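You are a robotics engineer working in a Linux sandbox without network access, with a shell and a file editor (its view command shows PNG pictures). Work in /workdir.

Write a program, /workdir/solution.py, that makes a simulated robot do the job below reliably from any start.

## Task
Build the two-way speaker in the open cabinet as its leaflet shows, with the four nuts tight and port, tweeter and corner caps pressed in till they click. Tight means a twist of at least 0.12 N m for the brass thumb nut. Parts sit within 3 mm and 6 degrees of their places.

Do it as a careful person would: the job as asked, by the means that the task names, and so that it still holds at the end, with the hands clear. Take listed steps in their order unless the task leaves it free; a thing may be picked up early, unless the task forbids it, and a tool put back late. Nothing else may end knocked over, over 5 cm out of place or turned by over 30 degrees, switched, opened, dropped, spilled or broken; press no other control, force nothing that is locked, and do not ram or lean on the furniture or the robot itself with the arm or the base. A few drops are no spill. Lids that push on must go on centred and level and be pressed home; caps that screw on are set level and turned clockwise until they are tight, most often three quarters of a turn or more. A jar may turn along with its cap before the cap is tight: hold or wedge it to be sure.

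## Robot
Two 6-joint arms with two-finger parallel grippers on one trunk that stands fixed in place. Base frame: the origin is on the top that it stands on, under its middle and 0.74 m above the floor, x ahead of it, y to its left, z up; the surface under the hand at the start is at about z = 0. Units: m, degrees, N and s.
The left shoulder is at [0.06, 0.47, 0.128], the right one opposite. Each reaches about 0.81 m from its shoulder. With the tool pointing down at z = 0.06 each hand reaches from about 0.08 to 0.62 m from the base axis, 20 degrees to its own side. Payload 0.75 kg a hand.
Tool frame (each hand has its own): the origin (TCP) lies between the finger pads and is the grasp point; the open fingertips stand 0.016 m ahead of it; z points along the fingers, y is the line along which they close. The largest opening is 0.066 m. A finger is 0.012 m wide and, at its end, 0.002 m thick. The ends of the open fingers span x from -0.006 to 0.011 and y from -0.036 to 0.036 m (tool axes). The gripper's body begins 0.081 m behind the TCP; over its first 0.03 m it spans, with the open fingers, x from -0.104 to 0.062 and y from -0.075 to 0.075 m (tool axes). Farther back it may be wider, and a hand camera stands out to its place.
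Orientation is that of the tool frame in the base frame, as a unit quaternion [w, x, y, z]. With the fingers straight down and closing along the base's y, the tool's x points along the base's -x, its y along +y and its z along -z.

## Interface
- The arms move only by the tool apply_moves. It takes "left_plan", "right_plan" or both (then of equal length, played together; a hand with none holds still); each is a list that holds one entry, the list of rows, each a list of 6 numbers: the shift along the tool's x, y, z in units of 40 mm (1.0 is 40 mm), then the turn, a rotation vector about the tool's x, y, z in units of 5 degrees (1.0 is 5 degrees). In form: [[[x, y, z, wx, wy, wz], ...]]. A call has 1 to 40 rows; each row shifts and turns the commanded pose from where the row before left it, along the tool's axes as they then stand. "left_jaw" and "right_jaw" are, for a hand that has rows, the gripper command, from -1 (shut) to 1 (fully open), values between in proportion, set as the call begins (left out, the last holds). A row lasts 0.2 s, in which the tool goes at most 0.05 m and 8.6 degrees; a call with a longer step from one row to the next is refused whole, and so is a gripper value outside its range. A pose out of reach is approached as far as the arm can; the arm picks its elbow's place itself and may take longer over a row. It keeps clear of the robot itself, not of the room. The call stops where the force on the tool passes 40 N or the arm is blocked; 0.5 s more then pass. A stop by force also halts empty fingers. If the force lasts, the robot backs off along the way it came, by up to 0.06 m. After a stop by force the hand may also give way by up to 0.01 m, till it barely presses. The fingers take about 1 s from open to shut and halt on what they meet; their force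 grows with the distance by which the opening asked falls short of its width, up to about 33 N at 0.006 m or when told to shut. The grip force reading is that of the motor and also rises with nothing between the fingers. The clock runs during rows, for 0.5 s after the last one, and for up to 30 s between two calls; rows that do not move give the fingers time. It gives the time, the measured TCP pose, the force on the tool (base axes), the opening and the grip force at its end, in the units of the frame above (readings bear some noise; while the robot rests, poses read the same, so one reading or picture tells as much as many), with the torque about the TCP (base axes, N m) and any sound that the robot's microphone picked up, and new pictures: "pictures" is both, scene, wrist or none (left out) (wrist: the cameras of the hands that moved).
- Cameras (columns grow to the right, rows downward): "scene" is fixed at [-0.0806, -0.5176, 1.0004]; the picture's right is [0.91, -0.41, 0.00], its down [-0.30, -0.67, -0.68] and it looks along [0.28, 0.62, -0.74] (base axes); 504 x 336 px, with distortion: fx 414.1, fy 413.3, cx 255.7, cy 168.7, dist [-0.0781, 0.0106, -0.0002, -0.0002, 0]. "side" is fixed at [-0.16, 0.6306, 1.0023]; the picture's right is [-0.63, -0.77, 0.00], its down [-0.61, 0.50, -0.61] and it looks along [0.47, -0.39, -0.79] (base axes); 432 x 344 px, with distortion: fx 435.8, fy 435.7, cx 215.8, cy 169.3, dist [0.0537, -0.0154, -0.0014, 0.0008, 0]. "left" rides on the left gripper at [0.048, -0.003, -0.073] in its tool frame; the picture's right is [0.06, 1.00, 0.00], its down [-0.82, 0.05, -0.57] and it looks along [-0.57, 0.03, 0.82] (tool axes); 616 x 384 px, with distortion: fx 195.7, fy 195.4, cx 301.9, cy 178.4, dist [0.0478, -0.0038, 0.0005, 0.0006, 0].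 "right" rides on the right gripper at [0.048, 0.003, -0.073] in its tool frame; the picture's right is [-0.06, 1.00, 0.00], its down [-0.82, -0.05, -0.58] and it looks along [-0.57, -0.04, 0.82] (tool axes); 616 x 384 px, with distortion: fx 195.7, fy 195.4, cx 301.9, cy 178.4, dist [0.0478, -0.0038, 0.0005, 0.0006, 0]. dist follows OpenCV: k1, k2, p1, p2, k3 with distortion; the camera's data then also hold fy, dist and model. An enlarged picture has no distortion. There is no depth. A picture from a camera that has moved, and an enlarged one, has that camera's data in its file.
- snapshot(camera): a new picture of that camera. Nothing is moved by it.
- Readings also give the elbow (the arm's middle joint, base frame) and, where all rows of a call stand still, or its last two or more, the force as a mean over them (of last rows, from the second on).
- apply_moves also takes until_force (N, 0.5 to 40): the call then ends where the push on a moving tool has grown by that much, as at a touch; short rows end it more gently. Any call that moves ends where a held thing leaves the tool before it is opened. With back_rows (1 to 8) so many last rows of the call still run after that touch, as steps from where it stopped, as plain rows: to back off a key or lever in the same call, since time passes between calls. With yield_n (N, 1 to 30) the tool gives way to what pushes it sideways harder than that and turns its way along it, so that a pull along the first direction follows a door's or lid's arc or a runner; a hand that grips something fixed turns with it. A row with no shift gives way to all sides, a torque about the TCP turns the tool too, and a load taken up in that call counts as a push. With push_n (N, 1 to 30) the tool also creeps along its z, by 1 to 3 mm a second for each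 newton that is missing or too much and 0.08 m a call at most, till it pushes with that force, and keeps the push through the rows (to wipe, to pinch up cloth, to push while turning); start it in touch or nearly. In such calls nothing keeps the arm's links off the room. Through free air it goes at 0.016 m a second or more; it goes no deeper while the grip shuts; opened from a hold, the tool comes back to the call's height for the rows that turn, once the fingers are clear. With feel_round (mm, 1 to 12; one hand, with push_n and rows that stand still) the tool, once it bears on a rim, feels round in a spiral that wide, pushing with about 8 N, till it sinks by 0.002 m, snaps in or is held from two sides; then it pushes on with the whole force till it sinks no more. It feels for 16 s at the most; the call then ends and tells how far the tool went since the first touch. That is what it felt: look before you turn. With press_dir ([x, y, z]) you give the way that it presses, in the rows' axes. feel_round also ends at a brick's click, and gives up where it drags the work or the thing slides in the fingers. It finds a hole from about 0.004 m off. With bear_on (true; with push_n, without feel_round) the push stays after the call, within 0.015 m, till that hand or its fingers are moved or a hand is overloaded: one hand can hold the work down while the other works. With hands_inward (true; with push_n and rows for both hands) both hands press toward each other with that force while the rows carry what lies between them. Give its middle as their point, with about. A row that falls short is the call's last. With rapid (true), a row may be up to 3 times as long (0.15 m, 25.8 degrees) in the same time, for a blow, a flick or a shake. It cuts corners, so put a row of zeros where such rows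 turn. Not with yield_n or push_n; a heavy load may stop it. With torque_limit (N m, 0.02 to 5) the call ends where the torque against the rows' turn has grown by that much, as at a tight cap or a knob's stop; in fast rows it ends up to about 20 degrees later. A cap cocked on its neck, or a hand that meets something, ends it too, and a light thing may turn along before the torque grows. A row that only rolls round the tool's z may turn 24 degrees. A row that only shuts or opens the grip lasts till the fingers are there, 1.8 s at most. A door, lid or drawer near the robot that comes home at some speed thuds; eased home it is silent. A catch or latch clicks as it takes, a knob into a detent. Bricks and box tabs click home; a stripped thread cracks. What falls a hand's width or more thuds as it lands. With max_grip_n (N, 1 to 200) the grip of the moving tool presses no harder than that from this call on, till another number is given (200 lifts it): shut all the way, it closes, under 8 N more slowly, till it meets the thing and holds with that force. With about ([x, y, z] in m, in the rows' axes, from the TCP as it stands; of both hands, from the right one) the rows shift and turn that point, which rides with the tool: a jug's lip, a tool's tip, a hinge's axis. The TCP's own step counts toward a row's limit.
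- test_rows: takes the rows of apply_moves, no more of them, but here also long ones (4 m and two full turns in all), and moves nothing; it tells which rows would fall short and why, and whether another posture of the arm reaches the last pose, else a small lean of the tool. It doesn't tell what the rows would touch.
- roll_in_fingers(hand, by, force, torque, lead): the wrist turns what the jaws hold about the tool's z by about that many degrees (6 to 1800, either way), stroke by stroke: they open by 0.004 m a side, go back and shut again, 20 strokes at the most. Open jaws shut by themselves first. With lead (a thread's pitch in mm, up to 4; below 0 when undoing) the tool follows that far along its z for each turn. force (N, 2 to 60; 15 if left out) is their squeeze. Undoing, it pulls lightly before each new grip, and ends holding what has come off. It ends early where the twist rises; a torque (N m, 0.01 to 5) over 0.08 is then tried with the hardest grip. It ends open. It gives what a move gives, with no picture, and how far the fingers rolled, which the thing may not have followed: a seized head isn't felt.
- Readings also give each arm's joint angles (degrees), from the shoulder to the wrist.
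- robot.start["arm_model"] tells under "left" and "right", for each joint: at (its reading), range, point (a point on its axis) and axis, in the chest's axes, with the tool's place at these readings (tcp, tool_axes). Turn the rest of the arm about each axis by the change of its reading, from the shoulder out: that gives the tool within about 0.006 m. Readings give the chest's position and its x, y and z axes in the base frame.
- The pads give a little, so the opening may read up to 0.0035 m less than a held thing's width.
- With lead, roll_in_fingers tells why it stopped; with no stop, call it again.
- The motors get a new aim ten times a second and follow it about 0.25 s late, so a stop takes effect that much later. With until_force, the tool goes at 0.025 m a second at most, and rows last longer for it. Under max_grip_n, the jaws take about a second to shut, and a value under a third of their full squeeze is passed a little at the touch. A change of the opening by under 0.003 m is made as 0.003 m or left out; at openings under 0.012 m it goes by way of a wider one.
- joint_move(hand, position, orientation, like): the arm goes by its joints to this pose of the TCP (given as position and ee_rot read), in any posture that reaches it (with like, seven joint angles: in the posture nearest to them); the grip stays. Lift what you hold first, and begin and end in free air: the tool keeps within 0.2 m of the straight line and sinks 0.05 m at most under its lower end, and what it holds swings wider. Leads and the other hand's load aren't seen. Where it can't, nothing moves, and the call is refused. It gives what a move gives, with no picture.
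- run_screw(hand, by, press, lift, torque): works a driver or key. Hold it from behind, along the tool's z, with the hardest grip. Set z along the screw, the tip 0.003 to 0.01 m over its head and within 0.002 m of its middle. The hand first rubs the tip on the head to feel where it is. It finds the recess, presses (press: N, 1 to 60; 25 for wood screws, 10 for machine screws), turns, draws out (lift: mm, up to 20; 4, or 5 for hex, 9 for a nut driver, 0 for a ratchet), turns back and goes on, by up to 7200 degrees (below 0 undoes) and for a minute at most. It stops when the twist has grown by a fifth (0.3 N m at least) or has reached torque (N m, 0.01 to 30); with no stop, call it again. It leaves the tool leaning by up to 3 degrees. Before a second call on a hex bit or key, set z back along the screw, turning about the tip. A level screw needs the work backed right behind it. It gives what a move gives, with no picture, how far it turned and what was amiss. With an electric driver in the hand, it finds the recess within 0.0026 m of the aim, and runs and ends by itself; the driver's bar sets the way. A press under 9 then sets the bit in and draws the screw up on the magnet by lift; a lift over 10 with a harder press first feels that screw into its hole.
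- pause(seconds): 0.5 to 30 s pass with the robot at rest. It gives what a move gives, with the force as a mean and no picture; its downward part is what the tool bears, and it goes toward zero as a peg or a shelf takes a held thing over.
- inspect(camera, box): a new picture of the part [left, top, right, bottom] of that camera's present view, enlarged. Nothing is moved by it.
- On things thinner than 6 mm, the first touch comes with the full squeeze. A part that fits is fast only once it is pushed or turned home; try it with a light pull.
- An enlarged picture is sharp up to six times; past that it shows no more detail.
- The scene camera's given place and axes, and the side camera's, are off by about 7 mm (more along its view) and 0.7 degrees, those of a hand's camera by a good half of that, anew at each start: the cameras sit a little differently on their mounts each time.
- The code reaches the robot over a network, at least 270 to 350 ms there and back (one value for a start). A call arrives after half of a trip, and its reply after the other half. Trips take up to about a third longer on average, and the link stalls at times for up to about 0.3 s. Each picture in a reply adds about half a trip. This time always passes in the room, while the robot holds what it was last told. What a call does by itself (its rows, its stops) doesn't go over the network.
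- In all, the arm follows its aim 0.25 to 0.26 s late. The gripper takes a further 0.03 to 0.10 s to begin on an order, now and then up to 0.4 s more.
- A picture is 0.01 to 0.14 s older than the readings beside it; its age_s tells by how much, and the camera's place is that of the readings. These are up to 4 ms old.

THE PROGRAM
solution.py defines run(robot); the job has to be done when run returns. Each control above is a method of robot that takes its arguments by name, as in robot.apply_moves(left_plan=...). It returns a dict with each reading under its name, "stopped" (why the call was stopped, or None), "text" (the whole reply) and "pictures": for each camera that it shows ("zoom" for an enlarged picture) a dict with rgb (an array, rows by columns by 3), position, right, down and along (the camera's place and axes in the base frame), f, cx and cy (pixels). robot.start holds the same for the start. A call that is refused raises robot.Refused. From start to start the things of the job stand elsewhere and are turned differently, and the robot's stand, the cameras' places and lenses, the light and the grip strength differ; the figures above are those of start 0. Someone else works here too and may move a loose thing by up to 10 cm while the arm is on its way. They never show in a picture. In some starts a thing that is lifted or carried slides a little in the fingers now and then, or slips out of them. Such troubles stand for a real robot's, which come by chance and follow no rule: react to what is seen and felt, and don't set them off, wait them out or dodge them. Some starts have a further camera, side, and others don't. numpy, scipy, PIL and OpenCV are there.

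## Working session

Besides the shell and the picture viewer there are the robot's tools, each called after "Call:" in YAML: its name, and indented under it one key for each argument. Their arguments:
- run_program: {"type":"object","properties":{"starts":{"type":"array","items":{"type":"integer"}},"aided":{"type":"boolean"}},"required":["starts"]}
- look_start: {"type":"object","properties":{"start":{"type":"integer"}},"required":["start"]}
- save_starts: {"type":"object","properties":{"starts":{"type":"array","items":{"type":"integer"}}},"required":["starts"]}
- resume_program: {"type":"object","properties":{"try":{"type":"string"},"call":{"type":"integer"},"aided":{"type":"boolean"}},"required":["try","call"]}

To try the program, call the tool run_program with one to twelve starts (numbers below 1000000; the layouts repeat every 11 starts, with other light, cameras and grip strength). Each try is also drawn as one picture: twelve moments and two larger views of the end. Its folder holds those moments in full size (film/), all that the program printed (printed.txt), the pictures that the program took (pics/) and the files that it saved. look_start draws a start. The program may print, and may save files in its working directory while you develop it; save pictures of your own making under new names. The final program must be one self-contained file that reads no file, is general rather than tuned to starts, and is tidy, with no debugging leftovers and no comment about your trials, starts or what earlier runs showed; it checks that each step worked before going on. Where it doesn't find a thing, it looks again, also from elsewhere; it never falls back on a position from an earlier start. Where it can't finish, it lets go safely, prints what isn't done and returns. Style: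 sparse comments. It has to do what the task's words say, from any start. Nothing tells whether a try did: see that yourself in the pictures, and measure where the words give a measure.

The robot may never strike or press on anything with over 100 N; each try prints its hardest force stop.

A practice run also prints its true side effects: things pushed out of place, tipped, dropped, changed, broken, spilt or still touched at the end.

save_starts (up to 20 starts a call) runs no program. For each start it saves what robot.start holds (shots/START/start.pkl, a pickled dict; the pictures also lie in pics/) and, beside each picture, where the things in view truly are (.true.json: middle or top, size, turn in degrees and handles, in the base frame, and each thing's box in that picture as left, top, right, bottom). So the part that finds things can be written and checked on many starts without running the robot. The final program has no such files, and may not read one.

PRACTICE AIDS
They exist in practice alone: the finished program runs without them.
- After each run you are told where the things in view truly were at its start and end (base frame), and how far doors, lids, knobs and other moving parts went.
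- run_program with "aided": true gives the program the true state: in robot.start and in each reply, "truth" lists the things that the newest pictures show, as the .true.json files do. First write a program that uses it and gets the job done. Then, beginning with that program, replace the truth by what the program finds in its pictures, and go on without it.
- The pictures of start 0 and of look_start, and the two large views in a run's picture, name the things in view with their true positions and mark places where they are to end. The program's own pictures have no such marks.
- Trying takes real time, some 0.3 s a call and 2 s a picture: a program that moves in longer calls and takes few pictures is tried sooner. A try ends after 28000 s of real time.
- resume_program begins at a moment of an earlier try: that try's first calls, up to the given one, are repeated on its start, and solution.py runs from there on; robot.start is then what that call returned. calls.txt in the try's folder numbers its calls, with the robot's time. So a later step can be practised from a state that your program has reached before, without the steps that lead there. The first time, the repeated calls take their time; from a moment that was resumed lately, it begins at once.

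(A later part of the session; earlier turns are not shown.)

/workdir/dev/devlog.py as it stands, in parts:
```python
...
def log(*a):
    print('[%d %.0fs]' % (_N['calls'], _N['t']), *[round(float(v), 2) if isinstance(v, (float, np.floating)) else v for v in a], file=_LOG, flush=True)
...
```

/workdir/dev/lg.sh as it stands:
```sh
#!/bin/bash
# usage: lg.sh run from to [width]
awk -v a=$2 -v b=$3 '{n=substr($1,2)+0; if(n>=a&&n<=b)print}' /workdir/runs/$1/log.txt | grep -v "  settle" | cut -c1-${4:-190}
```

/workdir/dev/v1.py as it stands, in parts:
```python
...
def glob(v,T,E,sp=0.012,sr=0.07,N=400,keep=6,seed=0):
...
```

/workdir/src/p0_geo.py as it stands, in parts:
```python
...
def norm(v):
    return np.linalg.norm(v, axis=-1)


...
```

Call:
run_program:
  starts: [94,95,96,97,98,99,100,101,102,103,104,105]

```text
start 94: the program ran to its end; ended at 2409 s after 1329 calls; force stops 0; side effects: none; picture: runs/041_start94/film.png
truly, at the start (base frame, m): open speaker cabinet middle [0.36, 0.19, 0.049], turned -90.0 degrees; crossover board middle [0.056, 0.12, 0.013], turned -69.0 degrees; wooden brace middle [0.474, 0.505, 0.015], turned 21.0 degrees; damping block middle [0.485, 0.044, 0.015], turned -108.0 degrees; damping block middle [0.386, -0.143, 0.015], turned -149.0 degrees; speaker baffle middle [0.268, 0.355, 0.026], turned -89.0 degrees; square woofer middle [0.381, 0.012, 0.028], turned -93.0 degrees; orange washer middle [0.18, -0.072, 0.003], turned -63.0 degrees; orange washer middle [0.16, 0.025, 0.003], turned -75.0 degrees; orange washer middle [0.212, -0.033, 0.003], turned 27.0 degrees; orange washer middle [0.497, -0.161, 0.003], turned 108.0 degrees; port tube middle [0.542, -0.078, 0.024], turned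 75.0 degrees; dome tweeter middle [0.634, -0.11, 0.014], turned -90.0 degrees; brass thumb nut middle [0.165, 0.095, 0.006], turned -171.0 degrees; grey corner cap middle [0.46, 0.308, 0.007], turned 150.0 degrees; brass thumb nut middle [0.306, -0.104, 0.006], turned 69.0 degrees
truly, at the end (base frame, m): open speaker cabinet middle [0.354, 0.2, 0.049], turned -91.0 degrees; crossover board middle [0.306, 0.2, 0.026], turned -91.0 degrees; wooden brace middle [0.366, 0.2, 0.063], turned -91.0 degrees; damping block middle [0.414, 0.225, 0.024], turned -91.0 degrees; damping block middle [0.414, 0.173, 0.024], turned -91.0 degrees; speaker baffle middle [0.354, 0.2, 0.094], turned -91.0 degrees; square woofer middle [0.314, 0.201, 0.075], turned -92.0 degrees; orange washer middle [0.353, 0.237, 0.094], turned 57.0 degrees; orange washer middle [0.278, 0.24, 0.094], turned -47.0 degrees; orange washer middle [0.275, 0.163, 0.094], turned -38.0 degrees; orange washer middle [0.351, 0.162, 0.094], turned -163.0 degrees; port tube middle [0.415, 0.166, 0.073], turned 74.0 degrees; dome tweeter middle [0.417, 0.226, 0.089], turned -76.0 degrees; brass thumb nut middle [0.275, 0.164, 0.103], turned 113.0 degrees; grey corner cap middle [0.453, 0.138, 0.096], turned 90.0 degrees; brass thumb nut middle [0.351, 0.162, 0.103], turned 81.0 degrees
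The speaker is built.

start 95: the program ran to its end; ended at 2179 s after 1164 calls; force stops 0; side effects: none; picture: runs/041_start95/film.png
truly, at the start (base frame, m): open speaker cabinet middle [0.335, 0.198, 0.049], turned -89.0 degrees; crossover board middle [0.108, 0.225, 0.013], turned -178.0 degrees; wooden brace middle [0.448, 0.514, 0.015], turned -135.0 degrees; damping block middle [0.65, -0.076, 0.015], turned 93.0 degrees; damping block middle [0.441, -0.107, 0.015], turned -90.0 degrees; speaker baffle middle [0.335, 0.366, 0.026], turned -94.0 degrees; square woofer middle [0.248, 0.034, 0.028], turned 82.0 degrees; orange washer middle [0.093, 0.004, 0.003], turned -88.0 degrees; orange washer middle [0.423, -0.053, 0.003], turned -139.0 degrees; orange washer middle [0.486, 0.099, 0.003], turned 165.0 degrees; orange washer middle [0.151, 0.115, 0.003], turned 144.0 degrees; port tube middle [0.357, -0.113, 0.024], turned -92.0 degrees; dome tweeter middle [0.439, 0.018, 0.014], turned -104.0 degrees; brass thumb nut middle [0.559, -0.125, 0.006], turned 18.0 degrees; grey corner cap middle [0.119, 0.305, 0.007], turned -10.0 degrees; brass thumb nut middle [0.5, -0.023, 0.006], turned 180.0 degrees
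truly, at the end (base frame, m): open speaker cabinet middle [0.332, 0.201, 0.049], turned -89.0 degrees; crossover board middle [0.284, 0.201, 0.026], turned 91.0 degrees; wooden brace middle [0.344, 0.202, 0.063], turned 91.0 degrees; damping block middle [0.393, 0.177, 0.024], turned -89.0 degrees; damping block middle [0.391, 0.229, 0.024], turned 91.0 degrees; speaker baffle middle [0.331, 0.201, 0.094], turned -89.0 degrees; square woofer middle [0.291, 0.202, 0.075], turned 91.0 degrees; orange washer middle [0.253, 0.238, 0.094], turned -154.0 degrees; port tube middle [0.394, 0.17, 0.073], turned -46.0 degrees; dome tweeter middle [0.393, 0.23, 0.089], turned -58.0 degrees; brass thumb nut middle [0.33, 0.163, 0.103], turned 70.0 degrees; grey corner cap middle [0.231, 0.259, 0.096], turned 34.0 degrees; brass thumb nut middle [0.329, 0.239, 0.103], turned -29.0 degrees; grey corner cap middle [0.233, 0.139, 0.096], turned 1.0 degrees; brass thumb nut middle [0.253, 0.238, 0.103], turned -56.0 degrees; grey corner cap middle [0.431, 0.263, 0.096], turned 92.0 degrees
The speaker is built.

start 96: the program ran to its end; ended at 2066 s after 1105 calls; force stops 0; side effects: none; picture: runs/041_start96/film.png
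truly, at the start (base frame, m): open speaker cabinet middle [0.318, 0.188, 0.049], turned 92.0 degrees; crossover board middle [0.357, -0.172, 0.013], turned 3.0 degrees; wooden brace middle [0.089, 0.258, 0.015], turned 80.0 degrees; damping block middle [0.481, 0.072, 0.015], turned -87.0 degrees; damping block middle [0.494, -0.007, 0.015], turned -108.0 degrees; speaker baffle middle [0.361, 0.401, 0.025], turned -6.0 degrees; square woofer middle [0.357, 0.022, 0.028], turned -91.0 degrees; orange washer middle [0.122, -0.031, 0.003], turned -177.0 degrees; orange washer middle [0.201, 0.017, 0.003], turned -56.0 degrees; orange washer middle [0.135, 0.065, 0.003], turned -159.0 degrees; orange washer middle [0.206, -0.054, 0.003], turned -157.0 degrees; port tube middle [0.336, -0.085, 0.024], turned -63.0 degrees; dome tweeter middle [0.523, -0.119, 0.014], turned -79.0 degrees; brass thumb nut middle [0.087, 0.026, 0.006], turned 155.0 degrees; grey corner cap middle [0.244, 0.472, 0.007], turned -110.0 degrees; brass thumb nut middle [0.506, 0.127, 0.006], turned -142.0 degrees
truly, at the end (base frame, m): open speaker cabinet middle [0.317, 0.189, 0.049], turned 93.0 degrees; crossover board middle [0.365, 0.192, 0.026], turned -87.0 degrees; wooden brace middle [0.305, 0.189, 0.063], turned 93.0 degrees; damping block middle [0.258, 0.159, 0.024], turned -87.0 degrees; damping block middle [0.256, 0.211, 0.024], turned 93.0 degrees; speaker baffle middle [0.316, 0.19, 0.094], turned 93.0 degrees; square woofer middle [0.356, 0.192, 0.075], turned 3.0 degrees; orange washer middle [0.321, 0.152, 0.094], turned 126.0 degrees; orange washer middle [0.392, 0.231, 0.094], turned 66.0 degrees; orange washer middle [0.396, 0.156, 0.094], turned -125.0 degrees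; orange washer middle [0.316, 0.228, 0.094], turned -87.0 degrees; port tube middle [0.253, 0.219, 0.073], turned 165.0 degrees; dome tweeter middle [0.256, 0.159, 0.089], turned -31.0 degrees; brass thumb nut middle [0.396, 0.156, 0.103], turned 40.0 degrees; grey corner cap middle [0.42, 0.135, 0.096], turned -151.0 degrees; brass thumb nut middle [0.392, 0.232, 0.103], turned -63.0 degrees
The speaker is built.

start 97: the program ran to its end; ended at 2188 s after 1180 calls; force stops 0; side effects: none; picture: runs/041_start97/film.png
truly, at the start (base frame, m): open speaker cabinet middle [0.363, 0.187, 0.049], turned -91.0 degrees; crossover board middle [0.169, 0.126, 0.013], turned -155.0 degrees; wooden brace middle [0.407, 0.505, 0.015], turned -1.0 degrees; damping block middle [0.47, 0.069, 0.015], turned -93.0 degrees; damping block middle [0.473, -0.184, 0.015], turned 99.0 degrees; speaker baffle middle [0.392, 0.36, 0.024], turned -86.0 degrees; square woofer middle [0.327, 0.034, 0.028], turned -94.0 degrees; orange washer middle [0.252, -0.067, 0.003], turned -16.0 degrees; orange washer middle [0.391, -0.068, 0.003], turned 52.0 degrees; orange washer middle [0.035, -0.07, 0.003], turned -39.0 degrees; orange washer middle [0.246, -0.01, 0.003], turned -128.0 degrees; port tube middle [0.126, -0.033, 0.024], turned -129.0 degrees; dome tweeter middle [0.67, -0.062, 0.014], turned 49.0 degrees; brass thumb nut middle [0.419, 0.009, 0.006], turned 117.0 degrees; grey corner cap middle [0.136, 0.266, 0.007], turned -161.0 degrees; brass thumb nut middle [0.141, 0.04, 0.006], turned 54.0 degrees
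truly, at the end (base frame, m): open speaker cabinet middle [0.357, 0.193, 0.049], turned -92.0 degrees; crossover board middle [0.308, 0.194, 0.026], turned -92.0 degrees; wooden brace middle [0.368, 0.193, 0.063], turned -92.0 degrees; damping block middle [0.418, 0.218, 0.024], turned -92.0 degrees; damping block middle [0.416, 0.166, 0.024], turned 89.0 degrees; speaker baffle middle [0.357, 0.193, 0.094], turned -92.0 degrees; square woofer middle [0.318, 0.193, 0.075], turned -92.0 degrees; orange washer middle [0.355, 0.231, 0.094], turned 101.0 degrees; orange washer middle [0.278, 0.158, 0.094], turned -159.0 degrees; orange washer middle [0.28, 0.233, 0.094], turned -112.0 degrees; port tube middle [0.418, 0.159, 0.073], turned -147.0 degrees; dome tweeter middle [0.419, 0.219, 0.089], turned 137.0 degrees; brass thumb nut middle [0.356, 0.231, 0.103], turned -166.0 degrees; grey corner cap middle [0.255, 0.136, 0.096], turned 137.0 degrees; brass thumb nut middle [0.28, 0.233, 0.103], turned 69.0 degrees; grey corner cap middle [0.455, 0.13, 0.096], turned -34.0 degrees
The speaker is built.

start 98: the program ran to its end; ended at 2315 s after 1272 calls; force stops 0; side effects: none; picture: runs/041_start98/film.png
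truly, at the start (base frame, m): open speaker cabinet middle [0.378, 0.242, 0.049], turned -93.0 degrees; crossover board middle [0.101, 0.162, 0.013], turned -27.0 degrees; wooden brace middle [0.494, 0.545, 0.015], turned 156.0 degrees; damping block middle [0.479, 0.124, 0.015], turned -98.0 degrees; damping block middle [0.49, 0.05, 0.015], turned -90.0 degrees; speaker baffle middle [0.369, 0.422, 0.026], turned -91.0 degrees; square woofer middle [0.374, 0.097, 0.028], turned -83.0 degrees; orange washer middle [0.287, 0.037, 0.003], turned 67.0 degrees; orange washer middle [0.372, -0.127, 0.003], turned 143.0 degrees; orange washer middle [0.265, -0.105, 0.003], turned 96.0 degrees; orange washer middle [0.396, 0.015, 0.003], turned -135.0 degrees; port tube middle [0.479, -0.017, 0.024], turned 53.0 degrees; dome tweeter middle [0.155, -0.14, 0.014], turned -126.0 degrees; brass thumb nut middle [0.179, 0.357, 0.006], turned 52.0 degrees; grey corner cap middle [0.208, 0.273, 0.007], turned 106.0 degrees; brass thumb nut middle [0.272, 0.138, 0.006], turned 95.0 degrees
truly, at the end (base frame, m): open speaker cabinet middle [0.375, 0.246, 0.049], turned -93.0 degrees; crossover board middle [0.328, 0.249, 0.026], turned -93.0 degrees; wooden brace middle [0.387, 0.246, 0.063], turned 87.0 degrees; damping block middle [0.436, 0.27, 0.024], turned -93.0 degrees; damping block middle [0.434, 0.218, 0.024], turned 87.0 degrees; speaker baffle middle [0.375, 0.247, 0.094], turned -93.0 degrees; square woofer middle [0.334, 0.248, 0.075], turned -3.0 degrees; port tube middle [0.435, 0.211, 0.073], turned 80.0 degrees; dome tweeter middle [0.438, 0.271, 0.089], turned -129.0 degrees; brass thumb nut middle [0.299, 0.289, 0.103], turned 64.0 degrees; grey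 corner cap middle [0.272, 0.192, 0.096], turned -3.0 degrees; brass thumb nut middle [0.295, 0.213, 0.103], turned 16.0 degrees; grey corner cap middle [0.279, 0.312, 0.096], turned 85.0 degrees; brass thumb nut middle [0.37, 0.209, 0.103], turned -76.0 degrees; grey corner cap middle [0.478, 0.301, 0.096], turned 77.0 degrees; brass thumb nut middle [0.375, 0.285, 0.103], turned -79.0 degrees
The speaker is built.

start 99: the program ran to its end; ended at 1861 s after 1007 calls; force stops 0; side effects: none; picture: runs/041_start99/film.png
truly, at the start (base frame, m): open speaker cabinet middle [0.378, 0.306, 0.049], turned -92.0 degrees; crossover board middle [0.084, 0.141, 0.013], turned 17.0 degrees; wooden brace middle [0.478, 0.625, 0.015], turned -180.0 degrees; damping block middle [0.257, 0.179, 0.015], turned 60.0 degrees; damping block middle [0.483, 0.115, 0.015], turned -120.0 degrees; speaker baffle middle [0.395, 0.513, 0.022], turned -92.0 degrees; square woofer middle [0.373, 0.147, 0.028], turned -95.0 degrees; orange washer middle [0.178, 0.181, 0.003], turned -175.0 degrees; orange washer middle [0.283, -0.08, 0.003], turned -157.0 degrees; orange washer middle [0.177, 0.016, 0.003], turned -62.0 degrees; orange washer middle [0.168, 0.132, 0.003], turned 95.0 degrees; port tube middle [0.363, 0.009, 0.024], turned 180.0 degrees; dome tweeter middle [0.344, -0.078, 0.014], turned 179.0 degrees; brass thumb nut middle [0.312, -0.002, 0.006], turned 174.0 degrees; grey corner cap middle [0.203, 0.334, 0.007], turned -37.0 degrees; brass thumb nut middle [0.226, 0.079, 0.006], turned -62.0 degrees
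truly, at the end (base frame, m): open speaker cabinet middle [0.378, 0.306, 0.049], turned -91.0 degrees; crossover board middle [0.33, 0.308, 0.026], turned 88.0 degrees; wooden brace middle [0.391, 0.306, 0.063], turned 88.0 degrees; damping block middle [0.439, 0.332, 0.024], turned -91.0 degrees; damping block middle [0.437, 0.28, 0.024], turned -91.0 degrees; speaker baffle middle [0.378, 0.306, 0.094], turned -91.0 degrees; square woofer middle [0.337, 0.307, 0.075], turned -91.0 degrees; orange washer middle [0.301, 0.346, 0.094], turned -161.0 degrees; orange washer middle [0.299, 0.27, 0.094], turned 32.0 degrees; port tube middle [0.439, 0.273, 0.073], turned 147.0 degrees; dome tweeter middle [0.44, 0.333, 0.089], turned -137.0 degrees; brass thumb nut middle [0.377, 0.344, 0.103], turned -99.0 degrees; grey corner cap middle [0.48, 0.364, 0.096], turned 156.0 degrees; brass thumb nut middle [0.299, 0.27, 0.103], turned -149.0 degrees; grey corner cap middle [0.477, 0.244, 0.096], turned 168.0 degrees; brass thumb nut middle [0.301, 0.346, 0.103], turned 104.0 degrees
The speaker is built.

start 100: the program ran to its end; ended at 2415 s after 1310 calls; force stops 0; side effects: none; picture: runs/041_start100/film.png
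truly, at the start (base frame, m): open speaker cabinet middle [0.24, 0.206, 0.049], turned 93.0 degrees; crossover board middle [0.255, 0.019, 0.013], turned -94.0 degrees; wooden brace middle [0.488, 0.292, 0.015], turned 71.0 degrees; damping block middle [0.491, 0.172, 0.015], turned -7.0 degrees; damping block middle [0.274, -0.098, 0.015], turned -74.0 degrees; speaker baffle middle [0.245, 0.438, 0.026], turned 176.0 degrees; square woofer middle [0.357, 0.036, 0.028], turned -90.0 degrees; orange washer middle [0.523, -0.165, 0.003], turned 76.0 degrees; orange washer middle [0.192, 0.029, 0.003], turned -102.0 degrees; orange washer middle [0.461, -0.099, 0.003], turned -127.0 degrees; orange washer middle [0.195, -0.09, 0.003], turned 52.0 degrees; port tube middle [0.617, -0.078, 0.024], turned 8.0 degrees; dome tweeter middle [0.38, -0.129, 0.014], turned -141.0 degrees; brass thumb nut middle [0.518, -0.117, 0.006], turned 24.0 degrees; grey corner cap middle [0.384, 0.249, 0.007], turned -146.0 degrees; brass thumb nut middle [0.406, 0.12, 0.006], turned 42.0 degrees
truly, at the end (base frame, m): open speaker cabinet middle [0.235, 0.207, 0.049], turned 94.0 degrees; crossover board middle [0.282, 0.21, 0.026], turned -86.0 degrees; wooden brace middle [0.223, 0.206, 0.063], turned 94.0 degrees; damping block middle [0.176, 0.176, 0.024], turned 94.0 degrees; damping block middle [0.173, 0.227, 0.024], turned 94.0 degrees; speaker baffle middle [0.234, 0.207, 0.094], turned 94.0 degrees; square woofer middle [0.274, 0.209, 0.075], turned -86.0 degrees; orange washer middle [0.234, 0.244, 0.094], turned 168.0 degrees; orange washer middle [0.315, 0.174, 0.094], turned -67.0 degrees; orange washer middle [0.238, 0.169, 0.094], turned -149.0 degrees; orange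 washer middle [0.31, 0.249, 0.094], turned 176.0 degrees; port tube middle [0.171, 0.235, 0.073], turned 72.0 degrees; dome tweeter middle [0.174, 0.175, 0.089], turned -168.0 degrees; brass thumb nut middle [0.234, 0.245, 0.103], turned 60.0 degrees; grey corner cap middle [0.331, 0.273, 0.096], turned -53.0 degrees; brass thumb nut middle [0.31, 0.249, 0.103], turned 139.0 degrees
The speaker is built.

start 101: the program ran to its end; ended at 2245 s after 1242 calls; force stops 0; side effects: none; picture: runs/041_start101/film.png
truly, at the start (base frame, m): open speaker cabinet middle [0.35, 0.198, 0.049], turned -90.0 degrees; crossover board middle [0.124, -0.151, 0.013], turned 4.0 degrees; wooden brace middle [0.296, 0.49, 0.015], turned 171.0 degrees; damping block middle [0.611, -0.114, 0.015], turned -157.0 degrees; damping block middle [0.485, 0.053, 0.015], turned -95.0 degrees; speaker baffle middle [0.325, 0.366, 0.026], turned -96.0 degrees; square woofer middle [0.335, 0.045, 0.028], turned -54.0 degrees; orange washer middle [0.241, 0.097, 0.003], turned -31.0 degrees; orange washer middle [0.469, 0.003, 0.003], turned 84.0 degrees; orange washer middle [0.254, -0.165, 0.003], turned -127.0 degrees; orange washer middle [0.488, -0.18, 0.003], turned 66.0 degrees; port tube middle [0.363, -0.181, 0.024], turned -68.0 degrees; dome tweeter middle [0.216, -0.082, 0.014], turned -93.0 degrees; brass thumb nut middle [0.462, -0.101, 0.006], turned -41.0 degrees; grey corner cap middle [0.503, 0.388, 0.007], turned -158.0 degrees; brass thumb nut middle [0.326, -0.066, 0.006], turned -162.0 degrees
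truly, at the end (base frame, m): open speaker cabinet middle [0.348, 0.199, 0.049], turned -90.0 degrees; crossover board middle [0.3, 0.198, 0.026], turned -90.0 degrees; wooden brace middle [0.359, 0.199, 0.063], turned 90.0 degrees; damping block middle [0.407, 0.173, 0.024], turned -90.0 degrees; damping block middle [0.408, 0.226, 0.024], turned -90.0 degrees; speaker baffle middle [0.348, 0.199, 0.094], turned -90.0 degrees; square woofer middle [0.308, 0.2, 0.075], turned -90.0 degrees; orange washer middle [0.27, 0.237, 0.094], turned 14.0 degrees; orange washer middle [0.27, 0.161, 0.094], turned 9.0 degrees; port tube middle [0.409, 0.166, 0.073], turned -38.0 degrees; dome tweeter middle [0.41, 0.226, 0.089], turned -108.0 degrees; brass thumb nut middle [0.345, 0.161, 0.103], turned 17.0 degrees; grey corner cap middle [0.448, 0.139, 0.096], turned 143.0 degrees; brass thumb nut middle [0.346, 0.237, 0.103], turned -31.0 degrees; grey corner cap middle [0.448, 0.259, 0.096], turned -169.0 degrees; brass thumb nut middle [0.269, 0.161, 0.103], turned 85.0 degrees
The speaker is built.

start 102: the program ran to its end; ended at 2031 s after 1089 calls; force stops 0; side effects: none; picture: runs/041_start102/film.png
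truly, at the start (base frame, m): open speaker cabinet middle [0.406, 0.183, 0.049], turned -90.0 degrees; crossover board middle [0.202, 0.359, 0.013], turned -153.0 degrees; wooden brace middle [0.563, 0.507, 0.015], turned 59.0 degrees; damping block middle [0.474, 0.033, 0.015], turned 69.0 degrees; damping block middle [0.14, 0.085, 0.015], turned 20.0 degrees; speaker baffle middle [0.405, 0.351, 0.026], turned -89.0 degrees; square woofer middle [0.35, 0.009, 0.028], turned -166.0 degrees; orange washer middle [0.103, -0.143, 0.003], turned 89.0 degrees; orange washer middle [0.163, -0.088, 0.003], turned 15.0 degrees; orange washer middle [0.354, -0.084, 0.003], turned 7.0 degrees; orange washer middle [0.471, -0.171, 0.003], turned -69.0 degrees; port tube middle [0.299, -0.1, 0.024], turned -99.0 degrees; dome tweeter middle [0.607, -0.099, 0.014], turned 11.0 degrees; brass thumb nut middle [0.442, -0.057, 0.006], turned 88.0 degrees; grey corner cap middle [0.236, 0.452, 0.007], turned -10.0 degrees; brass thumb nut middle [0.536, -0.09, 0.006], turned 170.0 degrees
truly, at the end (base frame, m): open speaker cabinet middle [0.406, 0.187, 0.049], turned -90.0 degrees; crossover board middle [0.358, 0.188, 0.026], turned 89.0 degrees; wooden brace middle [0.418, 0.188, 0.063], turned -90.0 degrees; damping block middle [0.467, 0.162, 0.024], turned 90.0 degrees; damping block middle [0.465, 0.214, 0.024], turned 90.0 degrees; speaker baffle middle [0.406, 0.188, 0.094], turned -90.0 degrees; square woofer middle [0.366, 0.188, 0.075], turned 180.0 degrees; orange washer middle [0.328, 0.15, 0.094], turned 45.0 degrees; orange washer middle [0.329, 0.226, 0.094], turned 44.0 degrees; orange washer middle [0.404, 0.226, 0.094], turned 142.0 degrees; orange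 washer middle [0.404, 0.15, 0.094], turned -8.0 degrees; port tube middle [0.468, 0.155, 0.073], turned -82.0 degrees; dome tweeter middle [0.469, 0.215, 0.089], turned 56.0 degrees; brass thumb nut middle [0.405, 0.226, 0.103], turned -152.0 degrees; grey corner cap middle [0.306, 0.247, 0.096], turned -55.0 degrees; brass thumb nut middle [0.404, 0.15, 0.103], turned -161.0 degrees
The speaker is built.

start 103: the program ran to its end; ended at 2092 s after 1181 calls; force stops 0; side effects: none; picture: runs/041_start103/film.png
truly, at the start (base frame, m): open speaker cabinet middle [0.36, 0.19, 0.049], turned -90.0 degrees; crossover board middle [0.161, 0.248, 0.013], turned -158.0 degrees; wooden brace middle [0.455, 0.469, 0.015], turned -8.0 degrees; damping block middle [0.181, 0.151, 0.015], turned 109.0 degrees; damping block middle [0.617, -0.112, 0.015], turned 161.0 degrees; speaker baffle middle [0.358, 0.349, 0.026], turned -89.0 degrees; square woofer middle [0.341, 0.039, 0.028], turned 177.0 degrees; orange washer middle [0.266, -0.169, 0.003], turned 6.0 degrees; orange washer middle [0.257, -0.104, 0.003], turned 25.0 degrees; orange washer middle [0.263, 0.054, 0.003], turned 153.0 degrees; orange washer middle [0.491, -0.075, 0.003], turned 130.0 degrees; port tube middle [0.435, -0.127, 0.024], turned 30.0 degrees; dome tweeter middle [0.186, 0.061, 0.014], turned 168.0 degrees; brass thumb nut middle [0.43, 0.054, 0.006], turned -122.0 degrees; grey corner cap middle [0.274, 0.515, 0.007], turned -4.0 degrees; brass thumb nut middle [0.149, -0.15, 0.006], turned 70.0 degrees
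truly, at the end (base frame, m): open speaker cabinet middle [0.359, 0.192, 0.049], turned -91.0 degrees; crossover board middle [0.311, 0.193, 0.026], turned 89.0 degrees; wooden brace middle [0.371, 0.192, 0.063], turned -91.0 degrees; damping block middle [0.421, 0.218, 0.024], turned 89.0 degrees; damping block middle [0.418, 0.166, 0.024], turned -91.0 degrees; speaker baffle middle [0.359, 0.192, 0.094], turned -91.0 degrees; square woofer middle [0.32, 0.193, 0.075], turned 179.0 degrees; orange washer middle [0.28, 0.156, 0.094], turned -32.0 degrees; orange washer middle [0.356, 0.154, 0.094], turned -159.0 degrees; port tube middle [0.42, 0.159, 0.073], turned 29.0 degrees; dome tweeter middle [0.421, 0.219, 0.089], turned -165.0 degrees; brass thumb nut middle [0.281, 0.232, 0.103], turned -120.0 degrees; grey corner cap middle [0.258, 0.134, 0.096], turned -141.0 degrees; brass thumb nut middle [0.357, 0.23, 0.103], turned 160.0 degrees; grey corner cap middle [0.46, 0.251, 0.096], turned -113.0 degrees; brass thumb nut middle [0.356, 0.154, 0.103], turned -44.0 degrees
The speaker is built.

start 104: the program ran to its end; ended at 2284 s after 1221 calls; force stops 1, the hardest at 40 N; side effects: none; picture: runs/041_start104/film.png
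truly, at the start (base frame, m): open speaker cabinet middle [0.367, 0.201, 0.049], turned -95.0 degrees; crossover board middle [0.183, 0.079, 0.013], turned -109.0 degrees; wooden brace middle [0.506, 0.476, 0.015], turned 79.0 degrees; damping block middle [0.451, 0.011, 0.015], turned -91.0 degrees; damping block middle [0.483, -0.071, 0.015], turned 180.0 degrees; speaker baffle middle [0.264, 0.445, 0.026], turned -168.0 degrees; square woofer middle [0.306, 0.042, 0.028], turned 90.0 degrees; orange washer middle [0.155, 0.225, 0.003], turned -145.0 degrees; orange washer middle [0.392, 0.053, 0.003], turned -114.0 degrees; orange washer middle [0.321, -0.126, 0.003], turned 48.0 degrees; orange washer middle [0.505, -0.159, 0.003], turned 16.0 degrees; port tube middle [0.56, -0.065, 0.024], turned 93.0 degrees; dome tweeter middle [0.259, -0.137, 0.014], turned -92.0 degrees; brass thumb nut middle [0.389, 0.005, 0.006], turned 81.0 degrees; grey corner cap middle [0.143, 0.328, 0.007], turned -120.0 degrees; brass thumb nut middle [0.414, -0.08, 0.006], turned 84.0 degrees
truly, at the end (base frame, m): open speaker cabinet middle [0.365, 0.203, 0.049], turned -96.0 degrees; crossover board middle [0.316, 0.209, 0.026], turned -96.0 degrees; wooden brace middle [0.377, 0.202, 0.063], turned -96.0 degrees; damping block middle [0.426, 0.224, 0.024], turned -96.0 degrees; damping block middle [0.422, 0.172, 0.024], turned -96.0 degrees; speaker baffle middle [0.364, 0.204, 0.094], turned -96.0 degrees; square woofer middle [0.323, 0.208, 0.075], turned 174.0 degrees; orange washer middle [0.366, 0.242, 0.094], turned -169.0 degrees; orange washer middle [0.358, 0.167, 0.094], turned 60.0 degrees; port tube middle [0.422, 0.166, 0.073], turned 123.0 degrees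; dome tweeter middle [0.429, 0.226, 0.089], turned -84.0 degrees; brass thumb nut middle [0.282, 0.174, 0.103], turned -26.0 degrees; grey corner cap middle [0.271, 0.273, 0.096], turned -111.0 degrees; brass thumb nut middle [0.366, 0.242, 0.103], turned -159.0 degrees; grey corner cap middle [0.259, 0.154, 0.096], turned 14.0 degrees; brass thumb nut middle [0.358, 0.167, 0.103], turned 147.0 degrees
The speaker is built.

start 105: the program ran to its end; ended at 2184 s after 1188 calls; force stops 0; side effects: none; picture: runs/041_start105/film.png
truly, at the start (base frame, m): open speaker cabinet middle [0.36, 0.19, 0.049], turned -90.0 degrees; crossover board middle [0.056, 0.12, 0.013], turned -69.0 degrees; wooden brace middle [0.474, 0.505, 0.015], turned 21.0 degrees; damping block middle [0.485, 0.044, 0.015], turned -108.0 degrees; damping block middle [0.386, -0.143, 0.015], turned -149.0 degrees; speaker baffle middle [0.268, 0.355, 0.026], turned -89.0 degrees; square woofer middle [0.381, 0.012, 0.028], turned -93.0 degrees; orange washer middle [0.18, -0.072, 0.003], turned -63.0 degrees; orange washer middle [0.16, 0.025, 0.003], turned -75.0 degrees; orange washer middle [0.212, -0.033, 0.003], turned 27.0 degrees; orange washer middle [0.497, -0.161, 0.003], turned 108.0 degrees; port tube middle [0.542, -0.078, 0.024], turned 75.0 degrees; dome tweeter middle [0.634, -0.11, 0.014], turned -90.0 degrees; brass thumb nut middle [0.165, 0.095, 0.006], turned -171.0 degrees; grey corner cap middle [0.46, 0.308, 0.007], turned 150.0 degrees; brass thumb nut middle [0.306, -0.104, 0.006], turned 69.0 degrees
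truly, at the end (base frame, m): open speaker cabinet middle [0.354, 0.192, 0.049], turned -91.0 degrees; crossover board middle [0.306, 0.193, 0.026], turned -91.0 degrees; wooden brace middle [0.366, 0.192, 0.063], turned -91.0 degrees; damping block middle [0.414, 0.218, 0.024], turned -91.0 degrees; damping block middle [0.414, 0.166, 0.024], turned -91.0 degrees; speaker baffle middle [0.354, 0.192, 0.094], turned -91.0 degrees; square woofer middle [0.314, 0.192, 0.075], turned -90.0 degrees; orange washer middle [0.352, 0.23, 0.094], turned 56.0 degrees; orange washer middle [0.276, 0.231, 0.094], turned -44.0 degrees; orange washer middle [0.276, 0.155, 0.094], turned -30.0 degrees; orange washer middle [0.351, 0.155, 0.094], turned -174.0 degrees; port tube middle [0.415, 0.16, 0.073], turned 60.0 degrees; dome tweeter middle [0.416, 0.22, 0.089], turned 134.0 degrees; brass thumb nut middle [0.275, 0.155, 0.103], turned 113.0 degrees; grey corner cap middle [0.454, 0.131, 0.096], turned 164.0 degrees; brass thumb nut middle [0.351, 0.154, 0.103], turned 112.0 degrees
The speaker is built.
```

```bash
cd /workdir && cat dev/near.sh && bash dev/near.sh 041 2>&1 | cut -c1-220 | head -150
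```

```text
#!/bin/bash
cd /workdir/runs; for d in $1_*; do echo -n "== $d: "; awk '/\] not in/{n++} /=== state/{if(n)printf "%s x%d; ",$5,n; n=0} END{print ""}' $d/log.txt; grep "SETBACK\|NOT SEATED\|slid \[\|passed its limit\|TROUBLE\|not tight\|blocked" $d/log.txt | cut -c1-140; done
== 041_start100: block x6; 
[123 265s] SETBACK the damping block hangs askew in the fingers
[202 398s] SETBACK the damping block hangs askew in the fingers
[258 495s] SETBACK the damping block hangs askew in the fingers
== 041_start101: washer x1; cap x1; 
[228 458s] SETBACK the brace hangs askew in the fingers
== 041_start102: 
== 041_start103: washer x1; washer x1; nut x2; 
== 041_start104: baffle x1; washer x1; 
[184 387s]   ~ apply_moves {'stopped': 'stopped in row 1 (left hand): the force on the tool passed its limit at 40 N (the readings are from 
== 041_start105: baffle x1; 
== 041_start94: brace x2; washer x2; washer x4; 
[721 1287s] SETBACK the washer would not go in
== 041_start95: 
== 041_start96: washer x1; 
== 041_start97: washer x1; 
[445 837s] SETBACK the washer hangs askew in the fingers
== 041_start98: block x1; 
[129 275s] SETBACK the damping block slipped out of the fingers
== 041_start99: 
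[448 834s] SETBACK the washer slipped out of the fingers
```

```bash
cd /workdir && cp -r src src_w10 && df -h . | tail -1 && du -sh runs && ls runs/041_start94 && cat runs/041_start94/printed.txt | tail -5
```

```text
/dev/vda        252G   16G   66G  20% /
15G	runs
calls.txt
film
film.png
k
log.txt
pics
printed.txt
solution.py
st
The speaker is built.
```

```bash
cd /workdir && bash dev/lg.sh runs/041_start100 85 300 170 | head -190
```

```text
awk: fatal: cannot open file `/workdir/runs/runs/041_start100/log.txt' for reading: No such file or directory
```

```bash
cd /workdir && grep -h "tight \[" runs/041_*/log.txt | cut -c1-160 | head -60; python3 - <<'E'
import re,glob,numpy as np
mv=[];it=[]
for f in sorted(glob.glob('/workdir/runs/041_*/log.txt')):
    for l in open(f):
        if 'stroke' in l and 'nut moved' in l:
            a=re.findall(r'\[([^\]]*)\]',l)
            v=[np.array([float(x) for x in s.replace(',',' ').split()]) for s in a[1:4]]
            mv.append(v[1]); it.append(v[2])
            if np.linalg.norm(v[1][:2])>3: print(f.split('/')[-2], l.strip()[:160])
mv=np.array(mv);it=np.array(it)
print(len(mv), (np.abs(mv).sum(1)==0).mean(), mv.mean(0), mv.std(0), it.mean(0), it.std(0))
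E
```

```text
[828 1530s] tight [0.11, 0.14, 0.22, 0.3]
[902 1676s] tight [0.15, 0.14, 0.32]
[975 1820s] tight [0.21, 0.26]
[1082 2032s] tight [0.11, 0.18, 0.16, 0.21, 0.3]
[739 1356s] tight [0.13, 0.23, 0.29]
[819 1504s] tight [0.22, 0.16, 0.13, 0.09, 0.19, 0.3]
[929 1712s] tight [0.08, 0.23, 0.28]
[1029 1903s] tight [0.12, 0.19, 0.24, 0.29]
[656 1224s] tight [0.13, 0.09, 0.2, 0.27]
[743 1399s] tight [0.13, 0.12, 0.2, 0.25]
[833 1577s] tight [0.08, 0.13, 0.23, 0.27]
[926 1761s] tight [0.1, 0.13, 0.23, 0.3]
[680 1203s] tight [0.05, 0.11, 0.15, 0.2, 0.24, 0.28]
[765 1369s] tight [0.11, 0.03, 0.18, 0.3]
[853 1539s] tight [0.29, 0.21]
[977 1766s] tight [0.05, 0.23, 0.3]
[688 1314s] tight [0.28, 0.24]
[778 1482s] tight [0.16, 0.07, 0.1, 0.24, 0.33]
[897 1709s] tight [0.12, 0.16, 0.2, 0.23, 0.23]
[991 1897s] tight [0.22, 0.25]
[699 1299s] tight [0.16, 0.12, 0.17, 0.26]
[779 1447s] tight [0.24, 0.19, 0.16, 0.12, 0.17, 0.31]
[875 1635s] tight [0.08, 0.11, 0.25, 0.29]
[975 1828s] tight [0.33, 0.31]
[847 1520s] tight [0.13, 0.22, 0.26]
[921 1669s] tight [0.26, 0.16, 0.12, 0.12, 0.22, 0.23]
[1012 1854s] tight [0.24, 0.25]
[1109 2045s] tight [0.17, 0.29]
[696 1312s] tight [0.21, 0.16, 0.16, 0.2, 0.28]
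[787 1493s] tight [0.25, 0.2]
[881 1680s] tight [0.24, 0.29]
[975 1867s] tight [0.19, 0.14, 0.12, 0.23, 0.28]
[660 1230s] tight [0.17, 0.16, 0.08, 0.09, 0.27]
[734 1374s] tight [0.05, 0.14, 0.28]
[837 1574s] tight [0.26, 0.28]
[934 1768s] tight [0.23, 0.23]
[695 1291s] tight [0.16, 0.11, 0.12, 0.27]
[782 1457s] tight [0.23, 0.18, 0.14, 0.07, 0.24, 0.31]
[874 1638s] tight [0.2, 0.14, 0.07, 0.19, 0.3]
[971 1828s] tight [0.27, 0.22]
[753 1382s] tight [0.28, 0.34]
[857 1575s] tight [0.13, 0.1, 0.26]
[964 1782s] tight [0.21, 0.35]
[1061 1970s] tight [0.2, 0.12, 0.05, 0.15, 0.26]
[582 1081s] tight [0.14, 0.28]
[658 1231s] tight [0.23, 0.27]
[731 1377s] tight [0.27, 0.23]
[823 1554s] tight [0.32, 0.25]
387 0.0 [-0.17299742  0.1281137  -0.05583979] [0.49439526 0.46820655 1.31122977] [-0.01268734  0.08379845  9.90498708] [0.62906354 0.56084726 1.58236345]
```

```bash
cd /workdir && bash dev/lg.sh 041_start100 85 300 170 | grep -v "~ " | head -190
```

```text
[86 202s] held crossover 0.68 56 [-0.03  0.32  0.04] [0.7  0.11 0.18]
[87 206s] lower -2.0 [-0.64  0.12  2.13] [1.0, 0.1, 5.1] 32.7
[91 210s] speaker 0.91 0.99 84 [-0.01 -0.04  0.01] [ 0.   -0.   -0.06]
[92 210s] seat both 0.74 [-0.45 -0.38 -0.  ] 0.76 [-0.55 -0.41  0.11]
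[92 210s] seat crossover 0.74 83 [-0.45 -0.37 -0.  ] [-0.01  0.01  0.28]
[92 210s] === state crossover wall 263
[94 217s] sight damping block 1.0 58 [-0.72 -0.18  0.36]
[98 224s] take damping block left spin 180.0 pitch 0.0 skew 0.0 cant 0.0 room 19.81 miss 0.74 high -0.8
[99 226s] shut 38.9 32.7
[102 229s] held damping block 0.98 45 [0.23 0.39 0.28] [ 0.56 -0.2   0.12]
[104 236s] held damping block 0.93 43 [-0.02 -0.14 -0.03] [-0.43  0.04 -0.08]
[105 236s] speaker 0.92 0.94 115 [0.   0.04 0.01] [ 0.    0.   -0.07]
[108 241s] held damping block 0.85 39 [ 0.   -0.1  -0.02] [-0.14  0.36 -0.  ]
[109 241s] speaker 0.93 0.99 74 [ 0.05 -0.14 -0.01] [0.   0.   0.09]
[116 254s] lower -0.4 [-0.22 -0.12  1.26] [0.7, 0.1, 2.2] 38.9
[118 254s] held damping block 0.75 33 [ 2.46  0.74 -0.  ] [-0.24 16.49 -0.93]
[118 254s] not in
[122 263s] held damping block 0.82 36 [-0.1  -0.38 -0.  ] [-0.5  -0.75  0.1 ]
[123 265s] SETBACK the damping block hangs askew in the fingers
[126 273s] held damping block 0.74 32 [-0.15  0.04  0.05] [0.24 0.23 0.35]
[128 277s] set down damping block [453.71 467.95   3.15]
[132 282s] watch 5 0.98 0.99 241 [ 0.06  0.22 -0.  ] [ 0.    0.   -0.02]
[134 287s] speaker 0.94 0.97 205 [ 0.44  0.1  -0.01] [ 0.    0.   -0.03]
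[136 292s] sight damping block 1.0 51 [-10.12  -0.49   0.49]
[138 294s] sight damping block 1.0 58 [-0.03 -0.24 -0.07]
[142 302s] take damping block left spin 0.0 pitch 0.0 skew 0.0 cant 0.0 room 64.14 miss 0.87 high 1.53
[143 304s] shut 38.9 32.7
[146 307s] held damping block 0.98 45 [ 0.37  0.56 -0.15] [ 0.62 -1.73 -0.59]
[148 315s] held damping block 0.96 46 [-0.22 -0.13  0.52] [-0.08  1.09  0.33]
[149 315s] speaker 0.92 0.98 122 [-0.55 -0.37  0.01] [ 0.    0.   -0.01]
[152 320s] held damping block 0.88 42 [-0.01 -0.1  -0.05] [-0.16  0.72  0.01]
[153 320s] speaker 0.96 0.99 75 [-0.08 -0.   -0.  ] [0.   0.   0.05]
[157 329s] lower -0.4 [ 0.42 -0.89  0.39] [-0.5, -1.3, 10.7] 38.9
[159 329s] held damping block 0.82 41 [ 4.46  0.41 -4.65] [-1.89 -5.99 -1.61]
[159 329s] not in
[164 337s] held damping block 0.89 41 [-3.83 -0.88  4.89] [1.09 4.1  1.12]
[165 337s] speaker 0.95 0.99 115 [ 0.49  0.5  -0.01] [ 0.   -0.   -0.08]
[168 344s] held damping block 0.85 41 [-0.17  0.04  0.16] [0.43 1.79 0.45]
[169 344s] speaker 0.99 0.99 82 [-0.15 -0.41  0.02] [-0.   -0.    0.01]
[173 352s] lower -0.4 [ 0.52 -0.67  0.36] [0.2, -1.1, 9.9] 38.9
[175 352s] held damping block 0.79 41 [  9.57   2.17 -10.08] [-1.1  -5.82 -1.53]
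[175 352s] not in
[180 361s] held damping block 0.73 36 [-3.84 -1.82  5.5 ] [ 1.12 13.74  1.43]
[181 361s] speaker 0.89 0.96 108 [ 0.06  0.29 -0.01] [ 0.    0.   -0.07]
[185 369s] held damping block 0.82 37 [-3.96 -0.68  4.32] [-0.79  6.45 -1.86]
[186 369s] speaker 0.71 0.94 50 [0.29 0.41 0.01] [-0.   -0.   -0.06]
[196 389s] lower -0.4 [-1.81 -1.89  6.98] [2.2, 7.4, 22.9] 38.9
[196 389s] not in
[201 395s] held damping block 0.96 44 [-5.88  0.09  1.33] [-0.15 -3.97  0.63]
[202 398s] SETBACK the damping block hangs askew in the fingers
[205 407s] held damping block 0.72 33 [ 0.13  0.09 -0.24] [ 0.24 -0.24  0.12]
[207 411s] set down damping block [452.72 489.74   2.91]
[211 416s] watch 5 0.97 0.99 238 [-1.29  2.74 -0.  ] [0.   0.   0.18]
[213 421s] speaker 0.93 0.95 207 [ 0.49  0.31 -0.01] [-0.    0.   -0.02]
[215 426s] sight damping block 1.0 58 [-0.9   0.01  0.43]
[219 434s] take damping block left spin 0.0 pitch 0.0 skew 0.0 cant 0.0 room 60.3 miss 0.34 high -0.41
[220 436s] shut 38.9 33.1
[223 439s] held damping block 0.96 45 [0.27 0.57 1.02] [ 0.78 -1.49 -0.43]
[225 446s] held damping block 0.98 45 [-0.21 -0.22  0.37] [-0.42  1.01  0.36]
[226 446s] speaker 0.9 0.95 119 [-0.54 -0.46 -0.  ] [0. 0. 0.]
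[229 451s] held damping block 0.91 41 [-0.29 -0.23  0.28] [-0.21  0.   -0.26]
[230 451s] speaker 0.92 0.99 72 [-0.16  0.16  0.  ] [ 0.   -0.    0.03]
[234 460s] lower -0.4 [-0.64 -0.55  1.2 ] [0.7, -1.6, 3.0] 38.9
[236 460s] held damping block 0.86 38 [-0.82  1.28  3.45] [-0.48 16.89 -0.9 ]
[236 460s] not in
[241 468s] held damping block 0.93 43 [ 1.99 -1.21 -3.1 ] [  0.33 -16.23   1.05]
[242 468s] speaker 0.94 0.96 107 [ 0.67 -0.07  0.01] [ 0.   -0.   -0.14]
[245 476s] held damping block 0.8 37 [ 0.06 -0.01 -0.11] [-0.02  0.13  0.04]
[246 476s] speaker 0.91 0.99 74 [-0.12 -0.01  0.02] [-0.   -0.    0.02]
[250 484s] lower -0.4 [-0.05  0.07  0.42] [0.6, -0.8, 12.5] 38.9
[252 484s] held damping block 0.78 35 [ 5.39 -0.35 -4.28] [-0.03 11.77 -0.96]
[252 484s] not in
[257 492s] held damping block 0.82 36 [-4.8   1.11  4.59] [-0.72  5.39  0.27]
[258 495s] SETBACK the damping block hangs askew in the fingers
[261 504s] held damping block 0.79 34 [-0.14 -0.22  0.05] [0.65 0.22 0.46]
[263 508s] set down damping block [458.06 487.78   6.06]
[267 513s] watch 5 0.98 0.99 241 [ 0.04  0.06 -0.  ] [0.   0.   0.01]
[269 518s] speaker 0.93 0.96 207 [ 0.27  0.25 -0.  ] [-0.    0.   -0.02]
[271 523s] sight damping block 1.0 45 [-10.7   -0.45   0.12]
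[273 526s] sight damping block 1.0 58 [-0.08 -0.03 -0.05]
[277 533s] take damping block left spin 0.0 pitch 0.0 skew 0.0 cant 0.0 room 65.92 miss 0.77 high 0.35
[278 535s] shut 38.9 32.7
[281 538s] held damping block 0.91 42 [0.94 0.26 0.62] [ 0.09 -1.74 -0.4 ]
[283 545s] held damping block 1.0 46 [-0.22  0.01  0.38] [0.14 1.02 0.37]
[284 545s] speaker 0.94 0.97 115 [-0.28 -0.39  0.  ] [0.   0.   0.01]
[287 550s] held damping block 0.91 41 [-0.48 -0.28  0.43] [-0.27 -0.36 -0.33]
[288 550s] speaker 0.93 0.98 79 [-0.22  0.27  0.02] [ 0. -0. -0.]
[298 568s] lower -0.4 [-0.93 -0.61  1.38] [-0.9, -0.7, 7.5] 38.9
[300 568s] held damping block 0.96 45 [ 2.61  0.8  -2.84] [ 0.02 -0.51 -0.12]
```

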